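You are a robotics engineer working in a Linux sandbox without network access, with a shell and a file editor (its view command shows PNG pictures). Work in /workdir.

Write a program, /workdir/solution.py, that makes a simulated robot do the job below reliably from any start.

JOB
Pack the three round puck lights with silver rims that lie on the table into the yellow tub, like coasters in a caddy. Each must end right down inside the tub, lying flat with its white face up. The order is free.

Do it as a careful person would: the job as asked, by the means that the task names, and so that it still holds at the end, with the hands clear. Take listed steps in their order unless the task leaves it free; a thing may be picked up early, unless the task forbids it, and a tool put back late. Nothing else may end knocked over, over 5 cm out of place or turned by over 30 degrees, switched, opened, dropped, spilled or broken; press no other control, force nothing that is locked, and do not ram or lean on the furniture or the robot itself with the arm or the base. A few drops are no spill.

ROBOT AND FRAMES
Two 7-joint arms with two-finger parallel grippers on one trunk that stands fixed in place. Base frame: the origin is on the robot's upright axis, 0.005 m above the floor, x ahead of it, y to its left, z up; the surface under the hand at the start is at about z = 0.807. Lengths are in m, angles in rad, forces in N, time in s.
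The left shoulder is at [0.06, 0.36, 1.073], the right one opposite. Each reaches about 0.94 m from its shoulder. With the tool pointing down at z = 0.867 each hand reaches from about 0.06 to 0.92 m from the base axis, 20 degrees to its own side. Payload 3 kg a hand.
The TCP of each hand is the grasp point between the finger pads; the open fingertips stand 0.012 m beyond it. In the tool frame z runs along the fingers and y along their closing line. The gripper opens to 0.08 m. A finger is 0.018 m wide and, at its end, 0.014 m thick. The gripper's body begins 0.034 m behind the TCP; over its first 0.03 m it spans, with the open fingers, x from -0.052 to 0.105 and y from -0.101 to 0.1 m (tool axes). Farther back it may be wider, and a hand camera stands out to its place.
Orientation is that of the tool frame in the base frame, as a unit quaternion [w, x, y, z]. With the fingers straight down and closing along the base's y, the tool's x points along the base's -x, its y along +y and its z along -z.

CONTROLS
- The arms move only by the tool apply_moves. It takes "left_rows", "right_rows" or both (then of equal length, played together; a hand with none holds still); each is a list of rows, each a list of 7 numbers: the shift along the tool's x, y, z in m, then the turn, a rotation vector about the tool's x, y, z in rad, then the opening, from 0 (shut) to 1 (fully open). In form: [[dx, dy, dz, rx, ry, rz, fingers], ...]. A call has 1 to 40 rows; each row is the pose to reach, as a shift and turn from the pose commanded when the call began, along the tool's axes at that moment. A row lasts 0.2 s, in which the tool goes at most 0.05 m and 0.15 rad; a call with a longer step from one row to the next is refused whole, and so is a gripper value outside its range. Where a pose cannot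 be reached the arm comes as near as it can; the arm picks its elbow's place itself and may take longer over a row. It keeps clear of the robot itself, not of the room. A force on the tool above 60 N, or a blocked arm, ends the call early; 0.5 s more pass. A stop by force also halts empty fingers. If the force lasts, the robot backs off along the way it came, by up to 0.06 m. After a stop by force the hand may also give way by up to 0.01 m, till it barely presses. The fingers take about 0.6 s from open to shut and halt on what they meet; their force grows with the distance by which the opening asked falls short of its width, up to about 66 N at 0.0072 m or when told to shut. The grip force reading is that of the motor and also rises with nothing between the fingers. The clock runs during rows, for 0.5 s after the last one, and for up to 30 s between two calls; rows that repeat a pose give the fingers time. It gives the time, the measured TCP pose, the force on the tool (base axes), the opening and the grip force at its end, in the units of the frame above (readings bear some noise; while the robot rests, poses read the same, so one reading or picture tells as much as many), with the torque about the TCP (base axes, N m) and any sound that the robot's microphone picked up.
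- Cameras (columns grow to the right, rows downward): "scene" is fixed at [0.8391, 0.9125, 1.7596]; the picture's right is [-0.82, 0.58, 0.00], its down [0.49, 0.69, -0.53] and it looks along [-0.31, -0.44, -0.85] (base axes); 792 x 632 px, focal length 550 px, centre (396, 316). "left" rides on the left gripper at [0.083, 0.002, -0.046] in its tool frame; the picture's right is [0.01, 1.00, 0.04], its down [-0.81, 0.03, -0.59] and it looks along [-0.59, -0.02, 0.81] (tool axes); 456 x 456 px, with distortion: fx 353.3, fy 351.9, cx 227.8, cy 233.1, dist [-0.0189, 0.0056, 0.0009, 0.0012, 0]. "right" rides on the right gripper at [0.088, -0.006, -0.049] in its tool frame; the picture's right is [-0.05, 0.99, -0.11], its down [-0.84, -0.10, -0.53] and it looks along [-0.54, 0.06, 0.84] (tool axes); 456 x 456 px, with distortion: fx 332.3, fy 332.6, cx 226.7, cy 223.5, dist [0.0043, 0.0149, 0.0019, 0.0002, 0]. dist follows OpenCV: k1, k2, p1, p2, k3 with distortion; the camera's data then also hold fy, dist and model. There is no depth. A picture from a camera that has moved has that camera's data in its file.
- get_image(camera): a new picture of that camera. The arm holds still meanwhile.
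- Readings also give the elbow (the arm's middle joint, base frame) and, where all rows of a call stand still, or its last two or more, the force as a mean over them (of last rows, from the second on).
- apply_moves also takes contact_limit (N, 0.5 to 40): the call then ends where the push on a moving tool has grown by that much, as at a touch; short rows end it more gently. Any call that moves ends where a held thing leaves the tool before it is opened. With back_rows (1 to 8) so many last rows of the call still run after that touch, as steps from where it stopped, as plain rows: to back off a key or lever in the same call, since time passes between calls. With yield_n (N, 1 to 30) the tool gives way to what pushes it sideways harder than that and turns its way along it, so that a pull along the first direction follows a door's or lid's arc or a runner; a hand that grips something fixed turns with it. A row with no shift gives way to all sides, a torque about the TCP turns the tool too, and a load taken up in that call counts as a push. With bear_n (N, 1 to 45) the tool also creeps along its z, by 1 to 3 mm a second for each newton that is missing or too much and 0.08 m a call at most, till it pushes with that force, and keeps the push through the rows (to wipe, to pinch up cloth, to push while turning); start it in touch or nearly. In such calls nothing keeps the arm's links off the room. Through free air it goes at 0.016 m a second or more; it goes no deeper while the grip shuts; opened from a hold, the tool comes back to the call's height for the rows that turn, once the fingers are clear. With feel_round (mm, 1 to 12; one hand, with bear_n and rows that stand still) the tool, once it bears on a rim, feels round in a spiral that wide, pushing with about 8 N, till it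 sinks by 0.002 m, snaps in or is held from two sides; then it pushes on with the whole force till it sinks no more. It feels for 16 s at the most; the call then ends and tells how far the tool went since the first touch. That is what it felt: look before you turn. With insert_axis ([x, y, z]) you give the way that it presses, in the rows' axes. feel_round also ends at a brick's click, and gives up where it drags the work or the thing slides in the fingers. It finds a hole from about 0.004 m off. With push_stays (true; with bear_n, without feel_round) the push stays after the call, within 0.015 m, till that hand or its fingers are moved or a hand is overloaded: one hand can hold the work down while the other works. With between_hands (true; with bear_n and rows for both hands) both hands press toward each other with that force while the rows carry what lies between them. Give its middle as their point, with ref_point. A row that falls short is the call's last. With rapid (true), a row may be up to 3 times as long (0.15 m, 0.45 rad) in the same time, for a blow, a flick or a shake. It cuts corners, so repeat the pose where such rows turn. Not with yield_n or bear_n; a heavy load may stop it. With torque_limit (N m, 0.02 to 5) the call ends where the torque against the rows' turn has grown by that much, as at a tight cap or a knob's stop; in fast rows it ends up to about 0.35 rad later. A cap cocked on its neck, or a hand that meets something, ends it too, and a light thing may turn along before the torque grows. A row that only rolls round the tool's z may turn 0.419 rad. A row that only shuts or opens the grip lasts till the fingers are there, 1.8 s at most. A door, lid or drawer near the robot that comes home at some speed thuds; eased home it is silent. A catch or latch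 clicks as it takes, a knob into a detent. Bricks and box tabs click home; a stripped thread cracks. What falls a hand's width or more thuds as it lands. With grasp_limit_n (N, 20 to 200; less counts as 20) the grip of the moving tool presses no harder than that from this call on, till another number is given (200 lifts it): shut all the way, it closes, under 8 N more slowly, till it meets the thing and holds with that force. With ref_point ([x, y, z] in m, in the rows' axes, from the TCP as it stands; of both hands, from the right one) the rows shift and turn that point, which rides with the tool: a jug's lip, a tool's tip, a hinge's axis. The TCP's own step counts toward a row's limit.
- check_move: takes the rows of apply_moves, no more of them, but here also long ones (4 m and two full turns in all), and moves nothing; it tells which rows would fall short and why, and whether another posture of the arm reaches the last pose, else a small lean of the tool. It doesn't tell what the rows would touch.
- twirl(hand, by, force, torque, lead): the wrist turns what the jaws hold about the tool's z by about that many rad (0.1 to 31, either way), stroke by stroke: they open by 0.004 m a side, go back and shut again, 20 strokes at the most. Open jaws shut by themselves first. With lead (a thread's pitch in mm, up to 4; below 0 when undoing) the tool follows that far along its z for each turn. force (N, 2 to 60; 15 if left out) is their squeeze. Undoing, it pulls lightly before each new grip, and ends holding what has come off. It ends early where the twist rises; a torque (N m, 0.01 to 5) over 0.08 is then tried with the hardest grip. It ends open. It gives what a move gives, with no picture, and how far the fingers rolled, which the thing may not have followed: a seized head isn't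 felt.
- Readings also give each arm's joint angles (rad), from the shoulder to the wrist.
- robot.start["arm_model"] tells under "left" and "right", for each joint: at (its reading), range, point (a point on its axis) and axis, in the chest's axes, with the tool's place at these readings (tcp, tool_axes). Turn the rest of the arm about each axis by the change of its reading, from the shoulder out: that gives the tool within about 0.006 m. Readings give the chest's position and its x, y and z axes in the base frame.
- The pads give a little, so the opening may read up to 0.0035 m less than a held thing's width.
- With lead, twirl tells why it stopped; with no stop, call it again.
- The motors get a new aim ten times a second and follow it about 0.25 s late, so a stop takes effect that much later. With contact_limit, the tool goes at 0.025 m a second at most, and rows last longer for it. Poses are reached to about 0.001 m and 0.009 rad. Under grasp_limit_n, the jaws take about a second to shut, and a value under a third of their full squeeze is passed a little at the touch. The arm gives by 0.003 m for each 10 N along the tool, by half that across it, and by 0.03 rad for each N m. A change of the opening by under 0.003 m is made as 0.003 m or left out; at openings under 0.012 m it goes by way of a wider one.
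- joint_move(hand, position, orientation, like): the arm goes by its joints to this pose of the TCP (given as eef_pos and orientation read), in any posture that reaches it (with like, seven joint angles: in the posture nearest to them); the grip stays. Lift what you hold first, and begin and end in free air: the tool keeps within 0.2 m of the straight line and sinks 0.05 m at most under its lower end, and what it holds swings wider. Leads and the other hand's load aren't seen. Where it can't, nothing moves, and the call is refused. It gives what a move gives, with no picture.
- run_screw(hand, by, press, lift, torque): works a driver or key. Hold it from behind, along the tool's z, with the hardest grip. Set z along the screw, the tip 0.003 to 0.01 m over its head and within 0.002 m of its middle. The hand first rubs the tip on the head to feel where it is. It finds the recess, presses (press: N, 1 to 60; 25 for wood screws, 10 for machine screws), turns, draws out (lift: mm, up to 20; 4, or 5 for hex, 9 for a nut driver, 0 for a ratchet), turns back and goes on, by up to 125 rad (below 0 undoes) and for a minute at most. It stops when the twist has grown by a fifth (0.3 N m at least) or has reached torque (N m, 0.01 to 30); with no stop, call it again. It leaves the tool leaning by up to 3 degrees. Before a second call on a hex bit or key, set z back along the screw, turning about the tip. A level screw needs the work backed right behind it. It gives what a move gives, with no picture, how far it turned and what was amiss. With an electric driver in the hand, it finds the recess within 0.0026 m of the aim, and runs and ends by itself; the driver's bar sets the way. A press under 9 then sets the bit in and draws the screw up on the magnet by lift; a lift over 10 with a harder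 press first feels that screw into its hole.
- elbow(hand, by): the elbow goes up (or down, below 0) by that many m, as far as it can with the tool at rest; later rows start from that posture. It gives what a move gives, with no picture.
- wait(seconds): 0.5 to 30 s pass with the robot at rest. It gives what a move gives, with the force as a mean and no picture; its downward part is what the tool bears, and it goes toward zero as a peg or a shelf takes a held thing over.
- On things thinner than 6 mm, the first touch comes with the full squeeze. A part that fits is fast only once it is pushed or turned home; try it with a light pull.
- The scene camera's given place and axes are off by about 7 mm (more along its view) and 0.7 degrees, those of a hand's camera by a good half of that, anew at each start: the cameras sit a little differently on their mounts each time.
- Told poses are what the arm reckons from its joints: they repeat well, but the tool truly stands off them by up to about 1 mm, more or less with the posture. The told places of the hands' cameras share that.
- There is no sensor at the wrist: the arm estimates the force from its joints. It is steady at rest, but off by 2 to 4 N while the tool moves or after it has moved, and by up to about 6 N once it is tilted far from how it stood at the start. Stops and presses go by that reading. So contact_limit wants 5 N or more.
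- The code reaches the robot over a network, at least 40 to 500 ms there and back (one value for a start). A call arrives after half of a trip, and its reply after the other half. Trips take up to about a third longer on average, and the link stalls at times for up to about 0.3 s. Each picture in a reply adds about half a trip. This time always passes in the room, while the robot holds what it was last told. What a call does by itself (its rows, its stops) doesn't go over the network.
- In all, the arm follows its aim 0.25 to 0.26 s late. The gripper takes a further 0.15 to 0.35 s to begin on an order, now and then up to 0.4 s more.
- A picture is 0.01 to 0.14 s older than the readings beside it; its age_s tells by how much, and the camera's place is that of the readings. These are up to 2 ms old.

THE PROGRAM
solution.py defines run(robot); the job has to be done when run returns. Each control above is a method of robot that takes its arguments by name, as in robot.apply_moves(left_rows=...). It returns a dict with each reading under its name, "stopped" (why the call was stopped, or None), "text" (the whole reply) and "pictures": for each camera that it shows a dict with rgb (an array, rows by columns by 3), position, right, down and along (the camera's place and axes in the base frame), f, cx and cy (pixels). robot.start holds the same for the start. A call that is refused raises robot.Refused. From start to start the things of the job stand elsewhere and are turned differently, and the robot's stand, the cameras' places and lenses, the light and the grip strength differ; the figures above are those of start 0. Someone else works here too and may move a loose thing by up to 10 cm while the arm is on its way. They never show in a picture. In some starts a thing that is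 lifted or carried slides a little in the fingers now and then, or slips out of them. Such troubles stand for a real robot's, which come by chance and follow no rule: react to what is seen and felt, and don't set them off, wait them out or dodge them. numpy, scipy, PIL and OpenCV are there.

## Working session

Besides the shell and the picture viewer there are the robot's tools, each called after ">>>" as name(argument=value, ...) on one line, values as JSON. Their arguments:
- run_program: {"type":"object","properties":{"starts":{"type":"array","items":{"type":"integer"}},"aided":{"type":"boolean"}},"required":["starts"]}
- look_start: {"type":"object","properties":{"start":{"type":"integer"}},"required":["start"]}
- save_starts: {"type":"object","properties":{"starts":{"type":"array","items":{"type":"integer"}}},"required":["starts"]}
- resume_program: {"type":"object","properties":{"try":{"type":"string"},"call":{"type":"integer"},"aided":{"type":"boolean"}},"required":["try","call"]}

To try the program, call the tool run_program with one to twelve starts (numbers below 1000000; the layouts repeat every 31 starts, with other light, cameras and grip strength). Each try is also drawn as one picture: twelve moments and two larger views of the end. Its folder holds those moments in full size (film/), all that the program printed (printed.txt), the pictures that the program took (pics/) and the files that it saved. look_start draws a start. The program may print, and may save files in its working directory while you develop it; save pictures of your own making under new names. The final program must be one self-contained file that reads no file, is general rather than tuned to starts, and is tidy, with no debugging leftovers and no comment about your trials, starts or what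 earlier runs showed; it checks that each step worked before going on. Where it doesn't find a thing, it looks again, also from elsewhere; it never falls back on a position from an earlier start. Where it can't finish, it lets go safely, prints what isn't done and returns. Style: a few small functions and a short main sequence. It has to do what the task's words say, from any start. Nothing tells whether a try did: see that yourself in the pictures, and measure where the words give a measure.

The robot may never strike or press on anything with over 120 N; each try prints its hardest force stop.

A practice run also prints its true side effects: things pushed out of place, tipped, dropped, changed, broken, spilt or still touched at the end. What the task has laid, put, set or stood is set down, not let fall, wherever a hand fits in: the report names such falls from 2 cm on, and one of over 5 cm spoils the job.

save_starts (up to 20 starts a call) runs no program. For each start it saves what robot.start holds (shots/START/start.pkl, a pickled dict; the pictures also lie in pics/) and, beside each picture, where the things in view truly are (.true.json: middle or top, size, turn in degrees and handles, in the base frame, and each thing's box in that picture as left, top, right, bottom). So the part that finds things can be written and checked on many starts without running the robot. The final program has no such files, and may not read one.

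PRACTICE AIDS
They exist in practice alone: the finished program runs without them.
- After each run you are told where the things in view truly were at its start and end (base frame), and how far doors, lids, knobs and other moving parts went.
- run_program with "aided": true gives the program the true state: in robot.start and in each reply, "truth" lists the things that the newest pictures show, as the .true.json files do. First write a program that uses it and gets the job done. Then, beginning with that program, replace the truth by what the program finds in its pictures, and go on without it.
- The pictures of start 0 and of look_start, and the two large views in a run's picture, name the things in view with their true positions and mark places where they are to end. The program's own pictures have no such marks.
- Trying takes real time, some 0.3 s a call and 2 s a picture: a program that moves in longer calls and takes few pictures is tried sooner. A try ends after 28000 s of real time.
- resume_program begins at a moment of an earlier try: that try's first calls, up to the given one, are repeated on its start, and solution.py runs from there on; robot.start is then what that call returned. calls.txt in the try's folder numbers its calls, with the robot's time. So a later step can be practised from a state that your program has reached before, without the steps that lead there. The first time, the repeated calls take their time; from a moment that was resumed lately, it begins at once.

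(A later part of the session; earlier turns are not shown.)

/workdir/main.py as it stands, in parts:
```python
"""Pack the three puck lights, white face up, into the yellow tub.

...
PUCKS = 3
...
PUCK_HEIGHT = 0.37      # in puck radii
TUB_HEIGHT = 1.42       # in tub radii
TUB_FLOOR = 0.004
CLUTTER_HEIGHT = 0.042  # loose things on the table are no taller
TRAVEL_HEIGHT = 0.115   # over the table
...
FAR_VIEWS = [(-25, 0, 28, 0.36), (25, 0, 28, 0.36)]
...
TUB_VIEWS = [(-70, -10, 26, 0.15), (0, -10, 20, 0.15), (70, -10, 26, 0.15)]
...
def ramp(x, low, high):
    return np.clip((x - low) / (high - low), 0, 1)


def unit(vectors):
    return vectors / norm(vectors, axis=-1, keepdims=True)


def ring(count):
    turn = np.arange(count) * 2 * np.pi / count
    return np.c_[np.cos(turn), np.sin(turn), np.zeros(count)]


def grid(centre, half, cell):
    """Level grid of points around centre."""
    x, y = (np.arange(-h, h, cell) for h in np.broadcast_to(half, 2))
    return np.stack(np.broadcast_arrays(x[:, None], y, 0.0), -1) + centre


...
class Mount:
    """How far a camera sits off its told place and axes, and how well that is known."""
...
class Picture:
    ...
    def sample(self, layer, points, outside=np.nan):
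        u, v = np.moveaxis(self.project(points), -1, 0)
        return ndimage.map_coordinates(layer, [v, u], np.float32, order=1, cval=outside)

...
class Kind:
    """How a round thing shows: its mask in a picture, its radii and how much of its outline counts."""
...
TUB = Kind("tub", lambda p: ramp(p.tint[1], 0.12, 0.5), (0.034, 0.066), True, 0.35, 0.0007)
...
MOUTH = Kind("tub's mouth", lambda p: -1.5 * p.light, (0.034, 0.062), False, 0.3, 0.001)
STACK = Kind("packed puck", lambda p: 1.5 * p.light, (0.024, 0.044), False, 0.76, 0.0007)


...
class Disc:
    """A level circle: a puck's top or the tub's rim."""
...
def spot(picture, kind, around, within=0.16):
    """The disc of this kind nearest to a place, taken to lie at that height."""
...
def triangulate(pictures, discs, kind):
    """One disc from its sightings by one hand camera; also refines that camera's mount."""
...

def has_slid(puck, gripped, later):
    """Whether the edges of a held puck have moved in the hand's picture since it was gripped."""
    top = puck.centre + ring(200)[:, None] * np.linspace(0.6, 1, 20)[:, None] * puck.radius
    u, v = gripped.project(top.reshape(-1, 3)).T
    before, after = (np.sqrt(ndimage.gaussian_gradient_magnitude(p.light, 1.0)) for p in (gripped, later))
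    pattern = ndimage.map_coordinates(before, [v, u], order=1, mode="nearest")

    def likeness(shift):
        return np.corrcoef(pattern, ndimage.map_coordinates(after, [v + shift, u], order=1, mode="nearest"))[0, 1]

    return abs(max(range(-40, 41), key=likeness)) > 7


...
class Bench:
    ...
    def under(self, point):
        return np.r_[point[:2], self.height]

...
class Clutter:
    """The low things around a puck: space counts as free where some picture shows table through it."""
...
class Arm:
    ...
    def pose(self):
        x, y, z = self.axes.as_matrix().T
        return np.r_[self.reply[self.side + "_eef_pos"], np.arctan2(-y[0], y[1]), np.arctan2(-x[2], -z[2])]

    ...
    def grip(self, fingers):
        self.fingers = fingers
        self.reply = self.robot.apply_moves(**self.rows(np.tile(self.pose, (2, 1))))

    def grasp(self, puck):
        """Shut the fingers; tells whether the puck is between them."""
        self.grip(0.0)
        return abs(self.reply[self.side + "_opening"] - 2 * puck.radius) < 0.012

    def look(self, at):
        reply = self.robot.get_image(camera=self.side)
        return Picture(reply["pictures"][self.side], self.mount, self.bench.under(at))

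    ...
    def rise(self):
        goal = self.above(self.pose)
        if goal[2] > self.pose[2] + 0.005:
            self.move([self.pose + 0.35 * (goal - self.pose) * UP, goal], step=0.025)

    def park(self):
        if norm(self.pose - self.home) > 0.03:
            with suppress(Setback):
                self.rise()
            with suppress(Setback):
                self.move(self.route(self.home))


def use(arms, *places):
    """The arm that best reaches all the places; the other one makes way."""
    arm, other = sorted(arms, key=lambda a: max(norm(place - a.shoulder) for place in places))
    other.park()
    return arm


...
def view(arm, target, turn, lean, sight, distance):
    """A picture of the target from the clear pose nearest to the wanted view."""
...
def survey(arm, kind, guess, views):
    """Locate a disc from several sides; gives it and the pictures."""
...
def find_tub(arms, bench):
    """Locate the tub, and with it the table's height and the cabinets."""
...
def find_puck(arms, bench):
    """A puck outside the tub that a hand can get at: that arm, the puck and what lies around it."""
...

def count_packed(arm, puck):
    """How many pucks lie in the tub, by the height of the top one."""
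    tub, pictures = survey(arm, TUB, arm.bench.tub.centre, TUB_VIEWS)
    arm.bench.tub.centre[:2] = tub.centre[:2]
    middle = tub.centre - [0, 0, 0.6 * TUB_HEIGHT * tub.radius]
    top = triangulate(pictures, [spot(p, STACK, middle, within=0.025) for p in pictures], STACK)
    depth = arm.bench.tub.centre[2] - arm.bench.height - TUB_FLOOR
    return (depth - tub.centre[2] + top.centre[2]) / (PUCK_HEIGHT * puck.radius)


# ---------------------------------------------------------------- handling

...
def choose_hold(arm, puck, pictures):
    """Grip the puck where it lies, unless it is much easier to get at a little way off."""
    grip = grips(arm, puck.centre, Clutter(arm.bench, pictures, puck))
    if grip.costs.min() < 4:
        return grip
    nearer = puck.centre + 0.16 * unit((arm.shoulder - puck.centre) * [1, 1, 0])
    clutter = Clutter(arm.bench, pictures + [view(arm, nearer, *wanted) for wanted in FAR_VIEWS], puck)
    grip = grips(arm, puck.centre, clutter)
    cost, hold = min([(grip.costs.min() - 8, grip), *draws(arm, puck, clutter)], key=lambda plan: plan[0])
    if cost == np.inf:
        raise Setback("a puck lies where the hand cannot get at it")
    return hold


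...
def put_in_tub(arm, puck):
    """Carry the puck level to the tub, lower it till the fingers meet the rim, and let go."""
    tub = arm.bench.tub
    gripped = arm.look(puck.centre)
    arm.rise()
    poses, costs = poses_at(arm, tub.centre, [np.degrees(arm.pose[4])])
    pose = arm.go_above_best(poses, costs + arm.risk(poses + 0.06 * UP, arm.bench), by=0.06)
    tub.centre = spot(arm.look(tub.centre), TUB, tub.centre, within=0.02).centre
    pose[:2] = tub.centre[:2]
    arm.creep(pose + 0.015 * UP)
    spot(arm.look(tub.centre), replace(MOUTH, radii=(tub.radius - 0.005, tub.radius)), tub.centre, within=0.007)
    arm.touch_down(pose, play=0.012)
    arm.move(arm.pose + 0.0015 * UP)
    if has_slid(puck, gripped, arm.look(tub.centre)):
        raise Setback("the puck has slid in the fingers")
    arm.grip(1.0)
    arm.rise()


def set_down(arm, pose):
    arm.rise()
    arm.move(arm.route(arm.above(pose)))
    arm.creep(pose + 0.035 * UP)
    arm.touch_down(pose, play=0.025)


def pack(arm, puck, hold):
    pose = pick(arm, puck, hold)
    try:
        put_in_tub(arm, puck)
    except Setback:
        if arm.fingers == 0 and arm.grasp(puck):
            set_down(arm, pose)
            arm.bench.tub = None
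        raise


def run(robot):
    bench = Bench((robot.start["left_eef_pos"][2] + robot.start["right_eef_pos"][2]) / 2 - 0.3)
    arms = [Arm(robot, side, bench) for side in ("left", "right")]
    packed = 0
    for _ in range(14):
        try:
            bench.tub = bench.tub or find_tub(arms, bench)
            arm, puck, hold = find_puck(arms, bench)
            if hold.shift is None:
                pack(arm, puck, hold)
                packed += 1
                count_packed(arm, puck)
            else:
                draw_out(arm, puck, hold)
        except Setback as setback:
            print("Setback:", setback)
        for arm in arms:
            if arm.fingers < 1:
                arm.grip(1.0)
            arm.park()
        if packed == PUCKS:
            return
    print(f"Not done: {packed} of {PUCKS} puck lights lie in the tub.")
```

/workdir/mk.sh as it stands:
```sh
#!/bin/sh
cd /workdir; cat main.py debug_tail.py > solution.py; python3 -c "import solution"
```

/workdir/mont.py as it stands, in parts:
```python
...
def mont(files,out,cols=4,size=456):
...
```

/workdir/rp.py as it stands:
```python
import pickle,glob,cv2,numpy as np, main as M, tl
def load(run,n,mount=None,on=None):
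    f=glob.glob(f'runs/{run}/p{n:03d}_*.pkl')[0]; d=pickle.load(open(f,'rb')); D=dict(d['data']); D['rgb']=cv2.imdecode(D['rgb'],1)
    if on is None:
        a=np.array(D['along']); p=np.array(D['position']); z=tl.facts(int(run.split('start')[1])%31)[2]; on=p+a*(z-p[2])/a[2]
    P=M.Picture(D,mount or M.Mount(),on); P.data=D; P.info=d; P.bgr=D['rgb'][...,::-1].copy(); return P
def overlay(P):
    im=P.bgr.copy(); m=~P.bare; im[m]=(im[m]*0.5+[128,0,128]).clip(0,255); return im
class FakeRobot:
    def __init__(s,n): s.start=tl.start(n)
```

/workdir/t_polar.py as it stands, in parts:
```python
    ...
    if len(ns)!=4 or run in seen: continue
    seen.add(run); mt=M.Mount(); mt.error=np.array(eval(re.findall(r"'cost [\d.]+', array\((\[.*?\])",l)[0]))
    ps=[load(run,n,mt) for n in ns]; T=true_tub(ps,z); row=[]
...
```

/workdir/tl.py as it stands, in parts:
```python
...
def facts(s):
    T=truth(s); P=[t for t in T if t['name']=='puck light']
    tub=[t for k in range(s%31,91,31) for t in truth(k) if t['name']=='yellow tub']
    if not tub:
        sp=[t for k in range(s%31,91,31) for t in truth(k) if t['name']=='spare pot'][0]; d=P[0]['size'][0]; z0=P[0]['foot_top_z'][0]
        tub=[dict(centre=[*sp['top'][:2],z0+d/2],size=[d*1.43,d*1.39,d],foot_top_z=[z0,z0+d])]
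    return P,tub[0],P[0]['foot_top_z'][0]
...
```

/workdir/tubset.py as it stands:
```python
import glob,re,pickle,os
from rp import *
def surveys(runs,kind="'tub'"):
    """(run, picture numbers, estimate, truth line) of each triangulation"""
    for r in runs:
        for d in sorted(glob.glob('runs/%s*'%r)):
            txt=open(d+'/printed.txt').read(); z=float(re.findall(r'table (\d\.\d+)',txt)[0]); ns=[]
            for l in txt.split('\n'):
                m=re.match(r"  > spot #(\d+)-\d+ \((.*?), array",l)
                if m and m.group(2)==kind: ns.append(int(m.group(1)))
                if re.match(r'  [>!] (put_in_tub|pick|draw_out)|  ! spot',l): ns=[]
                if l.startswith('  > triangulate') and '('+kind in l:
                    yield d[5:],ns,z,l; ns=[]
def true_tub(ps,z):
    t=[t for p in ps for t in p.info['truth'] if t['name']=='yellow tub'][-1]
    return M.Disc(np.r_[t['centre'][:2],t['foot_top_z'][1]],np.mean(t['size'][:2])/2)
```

View /workdir/v/a.png

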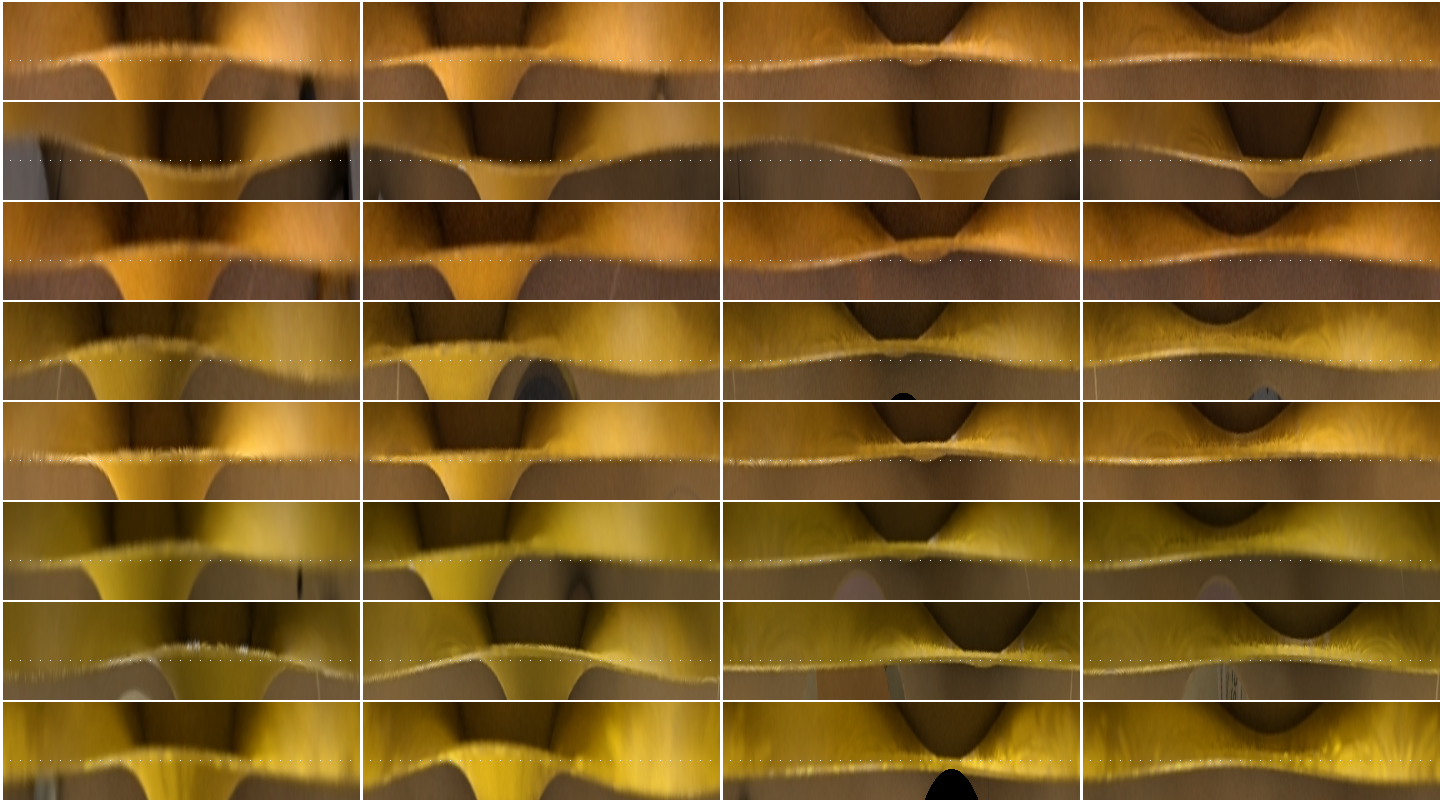

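```bash
cd /workdir && cat > t_mouth.py <<'EOF'
import glob,re,sys
import numpy as np
def g(x): return [float(v) for v in re.findall(r'-?\d+\.\d*',x.split("array",1)[1])[:5]]
for r in sys.argv[1:]:
  for d in sorted(glob.glob('runs/%s_*'%r)):
    L=open(d+'/printed.txt').read().split('\n'); out=[]; pk=[]; last=None; k=0
    for i,l in enumerate(L):
        if l.startswith('  > triangulate') and "('tub'" in l: tub=np.array(g(l))
        if l.startswith('  > triangulate') and "('puck'" in l: last=np.array(g(l)); k=2
        if re.match('  [!>] (pick|draw_out)',l): k=0
        if l.startswith('  > spot') and "mouth" in l:
            e=np.array(g(l)); out.append('%.0f/%.2f'%(np.linalg.norm(e[:2]-tub[:2])*1000,e[4]))
        if l.startswith('  > spot') and "('puck'" in l and k:
            e=np.array(g(l)); pk.append((k,np.linalg.norm(e[:2]-last[:2])*1000,e[4])); k-=1
    pk=np.array(pk)
    print(d[5:],'mouth',*out,' puck check', *['%.1f/%.2f'%(pk[pk[:,0]==k,1].max(),pk[pk[:,0]==k,2].min()) for k in (2,1)])
EOF
python3 t_mouth.py 009 015; grep -E "^      check|#(3[5-9]|4[0-5]) " runs/015_start8/printed.txt | sed 's/ F .* q/ q/' | cut -c1-260 | head -12
```

```text
009_start0 mouth 2/0.46 4/0.43 3/0.50  puck check 2.7/0.82 3.6/0.81
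009_start19 mouth 2/0.46 1/0.44 1/0.44  puck check 0.5/1.00 1.8/0.98
009_start2 mouth 1/0.47 2/0.44 2/0.35  puck check 0.2/0.98 0.6/0.99
009_start23 mouth 2/0.48 4/0.37 3/0.48  puck check 1.6/0.86 2.4/0.79
009_start26 mouth 3/0.52 3/0.48  puck check 1.9/0.96 1.0/1.00
009_start4 mouth 3/0.51 3/0.50 3/0.49  puck check 0.4/0.96 0.8/0.73
015_start1 mouth 1/0.45 1/0.45 3/0.44 2/0.36  puck check 3.9/0.76 3.3/0.77
015_start10 mouth 7/0.47 6/0.46 6/0.46  puck check 0.3/1.00 1.6/0.99
015_start12 mouth 2/0.51 2/0.51 2/0.50  puck check 0.7/0.97 1.7/0.94
015_start23 mouth 3/0.47 3/0.46 5/0.41 4/0.41 5/0.43  puck check 1.7/0.79 2.7/0.78
015_start26 mouth 1/0.50 1/0.47 1/0.40  puck check 1.4/0.92 0.6/0.89
015_start3 mouth 2/0.48 2/0.50 4/0.37  puck check 0.2/0.99 1.2/0.86
015_start7 mouth 4/0.44 1/0.51 7/0.43  puck check 0.4/1.00 1.4/0.99
015_start8 mouth 4/0.48 2/0.42 3/0.39  puck check 2.0/0.97 6.7/0.90
      check: left hand would fall short: row 15, 16, 17 (row 15: the arm  ... y 0.019 m and 0.0 rad; no clear posture reaches the last pose from here; it does with the tool turned by [-0.401, 0.349, 0.0] rad about the base axes)
      check: left hand would fall short: row 14, 15, 16, 17 (row 14: join ... y 0.004 m and 0.0 rad; no clear posture reaches the last pose from here; it does with the tool turned by [-0.454, 0.262, 0.0] rad about the base axes)
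      #39 t=45.3 l [0.1073, 0.392, 1.1708] q [0.03, -1.726, -0.093, 2.74, -0.115, 2.121, -0.733] 
      check: left hand would fall short: row 7, 8, 9, 10, 11, 12, 13, 14, ...  0.004 m and 0.052 rad; no clear posture reaches the last pose from here; it does with the tool turned by [0.122, 0.227, 0.0] rad about the base axes)
      check: left hand would fall short: row 7, 8, 9, 10, 11, 12, 13, 14, ...  0.003 m and 0.035 rad; no clear posture reaches the last pose from here; it does with the tool turned by [0.157, 0.209, 0.0] rad about the base axes)
      #44 t=49.5 l [0.0953, 0.3005, 1.1708] q [0.15, -1.723, 0.15, 2.731, 0.18, 2.129, 0.55] 
```

```bash
cd /workdir && python3 - <<'EOF'
import tl,numpy as np
r=[]
for s in range(31):
    P,T,z=tl.facts(s)
    if 'name' in T: r.append((T['size'][2]/np.mean(T['size'][:2])*2,T['size'][2]/P[0]['size'][0],P[0]['size'][2]/P[0]['size'][0]*2))
r=np.array(r); print(len(r),r.mean(0),r.std(0),r.min(0),r.max(0))
from tubset import *
for run,ns,z,l in surveys(['015','009']):
    if len(ns)==3:
        ps=[load(run,ns[0])]
        try: T=true_tub(ps,z)
        except IndexError: continue
        e=[float(v) for v in re.findall(r'-?\d+\.\d*',l.split("array",1)[1])[:5]]
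        print('%.3f'%((T.centre[2]-z)/e[3]),end=' ')
EOF
```

```text
31 [1.42339942 1.00423328 0.3726903 ] [0.0070176  0.0066404  0.00917643] [1.41293532 1.         0.35483871] [1.43396226 1.01639344 0.3880597 ]
1.411 1.438 1.435 1.408 1.419 1.425 1.469 1.445 1.435 1.439 1.439 1.436 1.386 1.383 1.377 1.468 1.502 1.455 1.386 1.442 1.398 1.366 1.382 1.384 1.431 1.416 1.411 1.374 1.400 1.405 1.407 1.398 1.398 1.456 1.466 1.395 1.400 1.429 1.417 1.409 
```

```bash
cd /workdir && cat > t_count2.py <<'EOF'
from tubset import *
import sys
from dataclasses import replace
K=replace(M.STACK,least_score=0.45); last=None
for run,ns,z,l in surveys(sys.argv[1:]):
    if len(ns)!=3: continue
    mt=M.Mount(); mt.error=np.array(eval(re.findall(r"'cost [\d.]+', array\((\[.*?\])",l)[0])); mt.trust*=10
    ps=[load(run,n,mt) for n in ns]; T=true_tub(ps,z)
    e=[float(v) for v in re.findall(r'-?\d+\.\d*',l.split("array",1)[1])[:5]]; tub=M.Disc(np.array(e[:3]),e[3])
    P=[t for p in ps for t in p.info['truth'] if t['name']=='puck light' and np.linalg.norm(t['centre'][:2]-T.centre[:2])<0.03]; P=max(P,key=lambda t:t['centre'][2])
    mid=tub.centre-[0,0,0.6*M.TUB_HEIGHT*tub.radius]
    if run!=last: print('\n'+run,end=' '); last=run
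    try:
        ds=[M.spot(p,K,mid,0.025) for p in ps]; top=M.triangulate(ps,ds,K); d=tub.centre[2]-top.centre[2]; H=T.centre[2]-z
        print('| byR %.2f byTouch %.2f r %.2f tilt %s'%((1.423-0.085-d/tub.radius)/0.265,(H-0.004-d)/(0.186*H),top.radius/tub.radius,P.get('tilt')),np.round([x.score*100 for x in ds]).astype(int),end=' ')
    except M.Setback as x: print('|',x,end=' ')
EOF
python3 t_count2.py 009 015
```

```text
009_start0 | byR 0.95 byTouch 0.99 r 0.70 tilt 0 [100 100 100] | byR 1.98 byTouch 1.98 r 0.70 tilt 0 [100 100 100] | byR 3.02 byTouch 3.01 r 0.70 tilt 0 [ 97 100 100] 
009_start19 | byR 1.24 byTouch 1.14 r 0.67 tilt 0 [100 100 100] | byR 2.12 byTouch 2.12 r 0.68 tilt 0 [ 99  99 100] | byR 2.96 byTouch 2.97 r 0.68 tilt 0 [100  88 100] 
009_start2 | byR 0.93 byTouch 0.90 r 0.70 tilt 0 [100 100 100] | byR 1.87 byTouch 1.84 r 0.70 tilt 0 [ 97  97 100] | byR 2.59 byTouch 2.57 r 0.71 tilt 0 [100 100 100] 
009_start23 | byR 1.02 byTouch 1.13 r 0.69 tilt 0 [100 100 100] | byR 0.91 byTouch 1.05 r 0.70 tilt 104 [69 64 64] 
009_start26 | byR 0.92 byTouch 0.84 r 0.70 tilt 0 [100 100 100] | byR 1.92 byTouch 1.87 r 0.70 tilt 0 [100 100 100] 
009_start4 | byR 0.96 byTouch 0.99 r 0.69 tilt 0 [100 100 100] | byR 1.88 byTouch 1.88 r 0.70 tilt 0 [100 100  99] | byR 2.91 byTouch 2.91 r 0.70 tilt 0 [100 100 100] 
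015_start1 | byR 1.13 byTouch 1.11 r 0.68 tilt 0 [100 100 100] | byR 2.08 byTouch 2.11 r 0.69 tilt 0 [ 99 100  99] | byR 3.04 byTouch 3.06 r 0.69 tilt 0 [100  99  99] 
015_start10 | the views of the packed puck disagree | the views of the packed puck disagree | byR 2.95 byTouch 2.98 r 0.69 tilt 0 [100  87 100] 
015_start12 | byR 0.92 byTouch 1.03 r 0.70 tilt 0 [100 100 100] | byR 2.12 byTouch 2.14 r 0.69 tilt 0 [100 100  99] | byR 2.89 byTouch 2.89 r 0.70 tilt 0 [100 100  99] 
015_start23 | byR 0.98 byTouch 1.04 r 0.69 tilt 0 [100 100 100] | byR 1.96 byTouch 2.01 r 0.69 tilt 0 [100 100  99] | byR 2.87 byTouch 2.91 r 0.69 tilt 0 [ 99 100 100] 
015_start26 | byR 1.03 byTouch 0.92 r 0.70 tilt 0 [100 100 100] | byR 1.96 byTouch 1.87 r 0.69 tilt 0 [100 100 100] | byR 3.01 byTouch 2.94 r 0.69 tilt 0 [100 100 100] 
015_start3 | byR 0.99 byTouch 1.12 r 0.70 tilt 0 [100 100 100] | byR 1.68 byTouch 1.87 r 0.71 tilt 0 [100 100 100] | byR 2.40 byTouch 2.47 r 0.72 tilt 0 [100 100 100] 
015_start7 | byR 1.07 byTouch 0.94 r 0.69 tilt 0 [100 100 100] | byR 1.58 byTouch 1.62 r 0.71 tilt 0 [100 100 100] | byR 3.03 byTouch 2.98 r 0.69 tilt 0 [100  94 100] 
015_start8 | byR 1.05 byTouch 0.90 r 0.68 tilt 0 [100 100 100] | byR 2.17 byTouch 2.11 r 0.68 tilt 0 [ 99  98 100] | byR 2.94 byTouch 2.90 r 0.69 tilt 0 [ 99  83 100] 
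```

```bash
cd /workdir && cat > t_stackview.py <<'EOF'
from tubset import *; from mont import mont
import sys
want={'009_start2':[2],'015_start3':[1,2],'015_start7':[1],'015_start10':[0,1],'009_start23':[1],'015_start8':[2]}; cnt={}; ims=[]
for run,ns,z,l in surveys(['009','015']):
    if len(ns)!=3: continue
    k=cnt[run]=cnt.get(run,-1)+1
    if k not in want.get(run,[]): continue
    mt=M.Mount(); mt.error=np.array(eval(re.findall(r"'cost [\d.]+', array\((\[.*?\])",l)[0]))
    ps=[load(run,n,mt) for n in ns]; T=true_tub(ps,z)
    for p in ps:
        g=M.grid(np.r_[T.centre[:2],z+0.004+0.0128*(k+1)],0.052,0.0004)
        im=np.dstack([p.sample(p.bgr[...,c].astype(np.float32),g,0) for c in range(3)]); im=(255*(im/255)**0.6).astype(np.uint8); cv2.putText(im,run[9:]+'/%d'%(k+1),(3,18),0,.6,(0,0,255),2); ims.append(im)
mont(ims,'v/a.png',6,260)
EOF
python3 t_stackview.py
```

```text
(no output)
```

View /workdir/v/a.png

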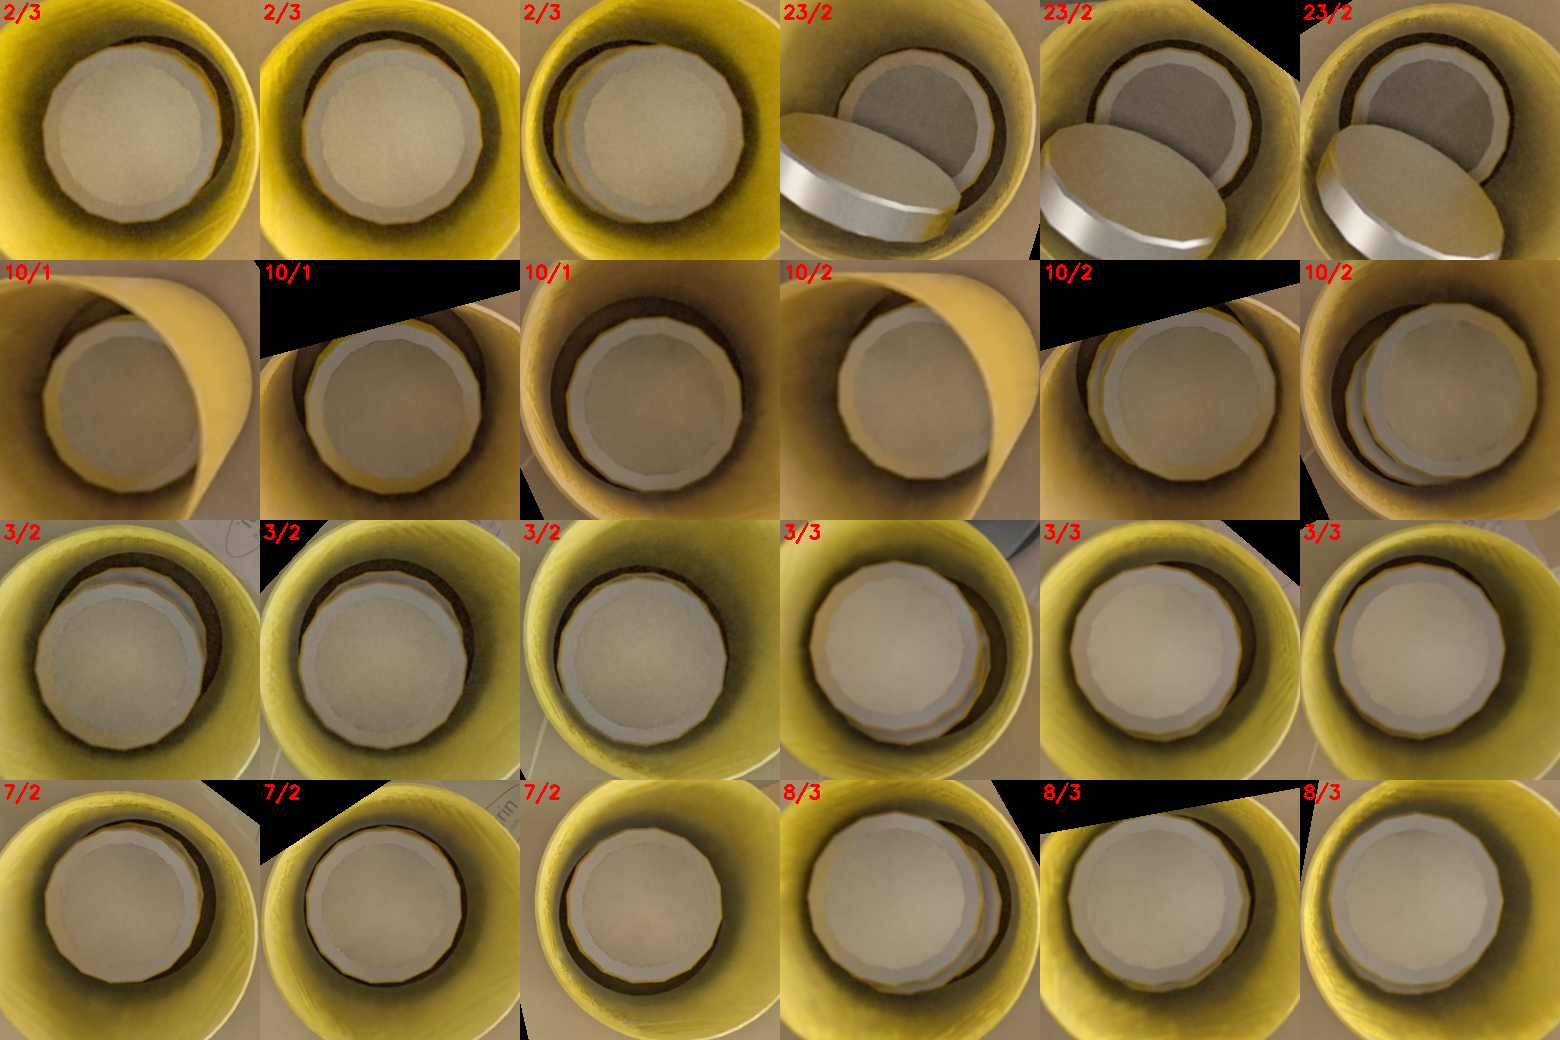

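```bash
cd /workdir && cat > t_count3.py <<'EOF'
from tubset import *
import sys,time
from main import *
def stack(pictures,tub,k=0.69,dr=0.001,lo=0.03,hi=0.2):
    counts=np.arange(0,3.8,0.1); out=[]
    for count in counts:
        middles=grid(tub.centre-[0,0,(1.338-0.265*count)*tub.radius],0.013,0.0007)[:,:,None]
        inside,outside=(np.array([p.sample(p.light,middles+ring(32)*(k*tub.radius+side)) for p in pictures]) for side in (-dr,dr))
        out.append(np.nanmean(ramp(inside-outside,lo,hi),(0,3)).max())
    return counts[np.argmax(out)],max(out)
last=None
def job(a):
    run,ns,z,l=a
    mt=M.Mount(); mt.error=np.array(eval(re.findall(r"'cost [\d.]+', array\((\[.*?\])",l)[0]))
    ps=[load(run,n,mt) for n in ns]
    if len(ns)==4: ps=ps[2:]
    e=[float(v) for v in re.findall(r'-?\d+\.\d*',l.split("array",1)[1])[:5]]; tub=M.Disc(np.array(e[:3]),e[3])
    return run,' '.join('%.1f/%.2f'%stack(ps,tub,*o) for o in eval(sys.argv[1]))+(' E' if len(ns)==4 else '')
from multiprocessing import Pool
for run,txt in Pool(4).map(job,[a for a in surveys(sys.argv[2:]) if len(a[1])>=3]):
    if run!=last: print('\n'+run[9:],end=' '); last=run
    print('|',txt,end=' ')
EOF
nproc; time python3 t_count3.py "[(0.675,),(0.69,)]" 009 015
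```

```text
2

0 | 1.7/0.57 1.4/0.61 E | 0.9/1.00 0.7/1.00 | 1.9/1.00 1.8/1.00 | 3.0/1.00 2.9/1.00 
19 | 1.4/0.50 1.3/0.54 E | 1.0/1.00 0.8/1.00 | 1.9/1.00 1.8/1.00 | 2.8/1.00 2.7/0.98 
2 | 1.0/0.46 0.7/0.48 E | 0.9/1.00 0.7/1.00 | 1.9/1.00 1.8/1.00 | 2.9/1.00 2.8/1.00 
23 | 1.7/0.60 1.4/0.63 E | 1.0/1.00 0.8/1.00 | 1.1/0.67 1.0/0.70 | 1.4/0.69 1.5/0.69 E 
26 | 1.5/0.57 1.3/0.61 E | 0.9/1.00 0.7/1.00 | 1.9/1.00 1.8/1.00 
4 | 1.6/0.55 1.3/0.59 E | 1.0/1.00 0.8/1.00 | 1.9/1.00 1.8/1.00 | 2.9/1.00 2.8/1.00 
1 | 1.8/0.60 1.5/0.63 E | 1.9/0.53 1.5/0.57 E | 1.0/1.00 0.8/1.00 | 1.9/1.00 1.8/1.00 | 1.7/1.00 1.5/1.00 E | 2.9/1.00 2.8/1.00 
10 | 1.1/0.44 0.9/0.45 E | 1.1/0.89 1.0/0.88 | 2.1/0.88 2.0/0.86 | 2.9/1.00 2.8/1.00 
12 | 1.4/0.58 1.0/0.59 E | 0.9/1.00 0.7/1.00 | 1.8/1.00 1.7/1.00 | 2.9/1.00 2.7/1.00 
23 | 1.5/0.62 1.5/0.63 E | 0.9/1.00 0.7/1.00 | 1.9/1.00 1.7/0.99 | 2.8/1.00 2.9/1.00 
26 | 1.5/0.56 1.3/0.60 E | 0.9/1.00 0.8/1.00 | 1.9/1.00 1.8/1.00 | 2.9/1.00 2.8/1.00 
3 | 1.5/0.53 1.2/0.57 E | 1.0/1.00 0.8/1.00 | 1.8/1.00 1.6/1.00 | 2.9/1.00 2.7/1.00 
7 | 1.6/0.62 1.3/0.68 E | 0.9/1.00 0.7/1.00 | 1.8/1.00 1.6/1.00 | 2.9/1.00 2.8/1.00 
8 | 1.4/0.53 1.2/0.55 E | 0.9/1.00 0.7/1.00 | 1.8/1.00 1.7/0.99 | 2.9/1.00 2.8/1.00 
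real	0m41.635s
user	1m20.377s
sys	0m0.435s
```

```bash
cd /workdir && python3 - <<'EOF'
s=open('main.py').read()
def rep(a,b):
    global s
    assert s.count(a)==1,(s.count(a),a)
    s=s.replace(a,b)
rep('''STACK = Kind("packed puck", lambda p: 1.5 * p.light, (0.024, 0.044), False, 0.76, 0.0007)
''','')
rep('''TUB_HEIGHT = 1.42       # in tub radii
TUB_FLOOR = 0.004
''','''PUCK_RADIUS = 0.7       # in tub radii
TUB_HEIGHT = 1.42       # in tub radii
TUB_DEPTH = 1.33        # in tub radii
''')
rep('''def has_slid(''','''def stack_height(pictures, tub):
    """How many pucks high the top one lies in the tub; 0 unless its whole outline shows level."""
    radius = PUCK_RADIUS * tub.radius
    counts = np.arange(0.3, 3.8, 0.1)
    fits = []
    for count in counts:
        depth = TUB_DEPTH * tub.radius - count * PUCK_HEIGHT * radius
        middles = grid(tub.centre - [0, 0, depth], 0.013, 0.0008).reshape(-1, 1, 3)
        steps = [p.sample(p.light, middles + (radius - 0.002) * ring(32), 0)
                 - p.sample(p.light, middles + radius * ring(32), 0) for p in pictures]
        shares = ramp(np.array(steps), 0.03, 0.2).mean(2)
        fits.append(shares[:, shares.sum(0).argmax()])
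    fits = np.array(fits)
    best = fits.mean(1) > fits.mean(1).max() - 0.03
    return counts[best].mean() if fits[best].max() > 0.9 else 0.0


def has_slid(''')
a=s.index('def count_packed'); b=s.index('# ---------------------------------------------------------------- handling')
s=s[:a]+'''def count_packed(arms, bench):
    """Look into the tub, wherever it stands now; gives the height of the stack in pucks."""
    guess = (bench.tub or find_tub(arms, bench)).centre
    bench.tub = None
    bench.tub, pictures = survey(use(arms, guess), TUB, guess, TUB_VIEWS)
    return stack_height(pictures, bench.tub)


'''+s[b:]
rep('''    nearer = puck.centre + 0.16 * unit((arm.shoulder - puck.centre) * [1, 1, 0])
    clutter = Clutter(arm.bench, pictures + [view(arm, nearer, *wanted) for wanted in FAR_VIEWS], puck)
''','''    for wanted in FAR_VIEWS:
        with suppress(Setback):
            pictures.append(view(arm, arm.bench.under(0.72 * puck.centre + 0.28 * arm.home[:3]), *wanted))
    clutter = Clutter(arm.bench, pictures, puck)
''')
rep('''    tub.centre = spot(arm.look(tub.centre), TUB, tub.centre, within=0.02).centre
    pose[:2] = tub.centre[:2]
''','')
rep('tub.centre, within=0.007)','tub.centre, within=0.009)')
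rep('''            set_down(arm, pose)
            arm.bench.tub = None
''','''            set_down(arm, pose)
''')
a=s.index('    packed = 0\n')
s=s[:a]+'''    packed = 0
    for _ in range(16):
        try:
            packed = round(count_packed(arms, bench))
            if packed >= PUCKS:
                break
            arm, puck, hold = find_puck(arms, bench)
            (pack if hold.shift is None else draw_out)(arm, puck, hold)
        except Setback as setback:
            print("Setback:", setback)
        for arm in arms:
            arm.let_go()
    for arm in arms:
        arm.park()
    if packed != PUCKS:
        print(f"Not done: {packed} of {PUCKS} puck lights are seen to lie flat in the tub.")
'''
rep('''    def park(self):
        if norm(self.pose - self.home) > 0.03:
            with suppress(Setback):
                self.rise()
''','''    def let_go(self):
        if self.fingers < 1:
            self.grip(1.0)
        with suppress(Setback):
            self.rise()

    def park(self):
        if norm(self.pose - self.home) > 0.03:
''')
rep('''    arm.grip(1.0)
    arm.rise()


def set_down''','''    arm.let_go()


def set_down''')
rep("if arm.fingers == 0 and arm.grasp(puck):","if arm.grasp(puck):")
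open('main.py','w').write(s)
t=open('t_count3.py').read()
t=t.replace("' '.join('%.1f/%.2f'%stack(ps,tub,*o) for o in eval(sys.argv[1]))","'%.2f'%stack_height(ps,tub)")
open('t_count3.py','w').write(t)
EOF
./mk.sh; python3 t_count3.py x 009 015
```

```text
0 | 0.00 E | 1.10 | 2.10 | 3.15 
19 | 0.00 E | 1.05 | 1.95 | 2.90 
2 | 0.00 E | 1.00 | 2.00 | 3.05 
23 | 0.00 E | 1.05 | 0.00 | 0.00 E 
26 | 0.00 E | 1.10 | 2.10 
4 | 0.00 E | 1.05 | 2.05 | 3.00 
1 | 0.00 E | 0.00 E | 1.15 | 2.10 | 2.05 E | 3.15 
10 | 0.00 E | 1.00 | 2.05 | 2.95 
12 | 0.00 E | 1.05 | 2.10 | 3.15 
23 | 0.00 E | 1.00 | 2.05 | 2.95 
26 | 0.00 E | 1.15 | 2.10 | 3.05 
3 | 0.00 E | 1.10 | 1.85 | 3.00 
7 | 0.00 E | 1.10 | 1.90 | 3.10 
8 | 0.00 E | 0.95 | 1.95 | 2.95 
```

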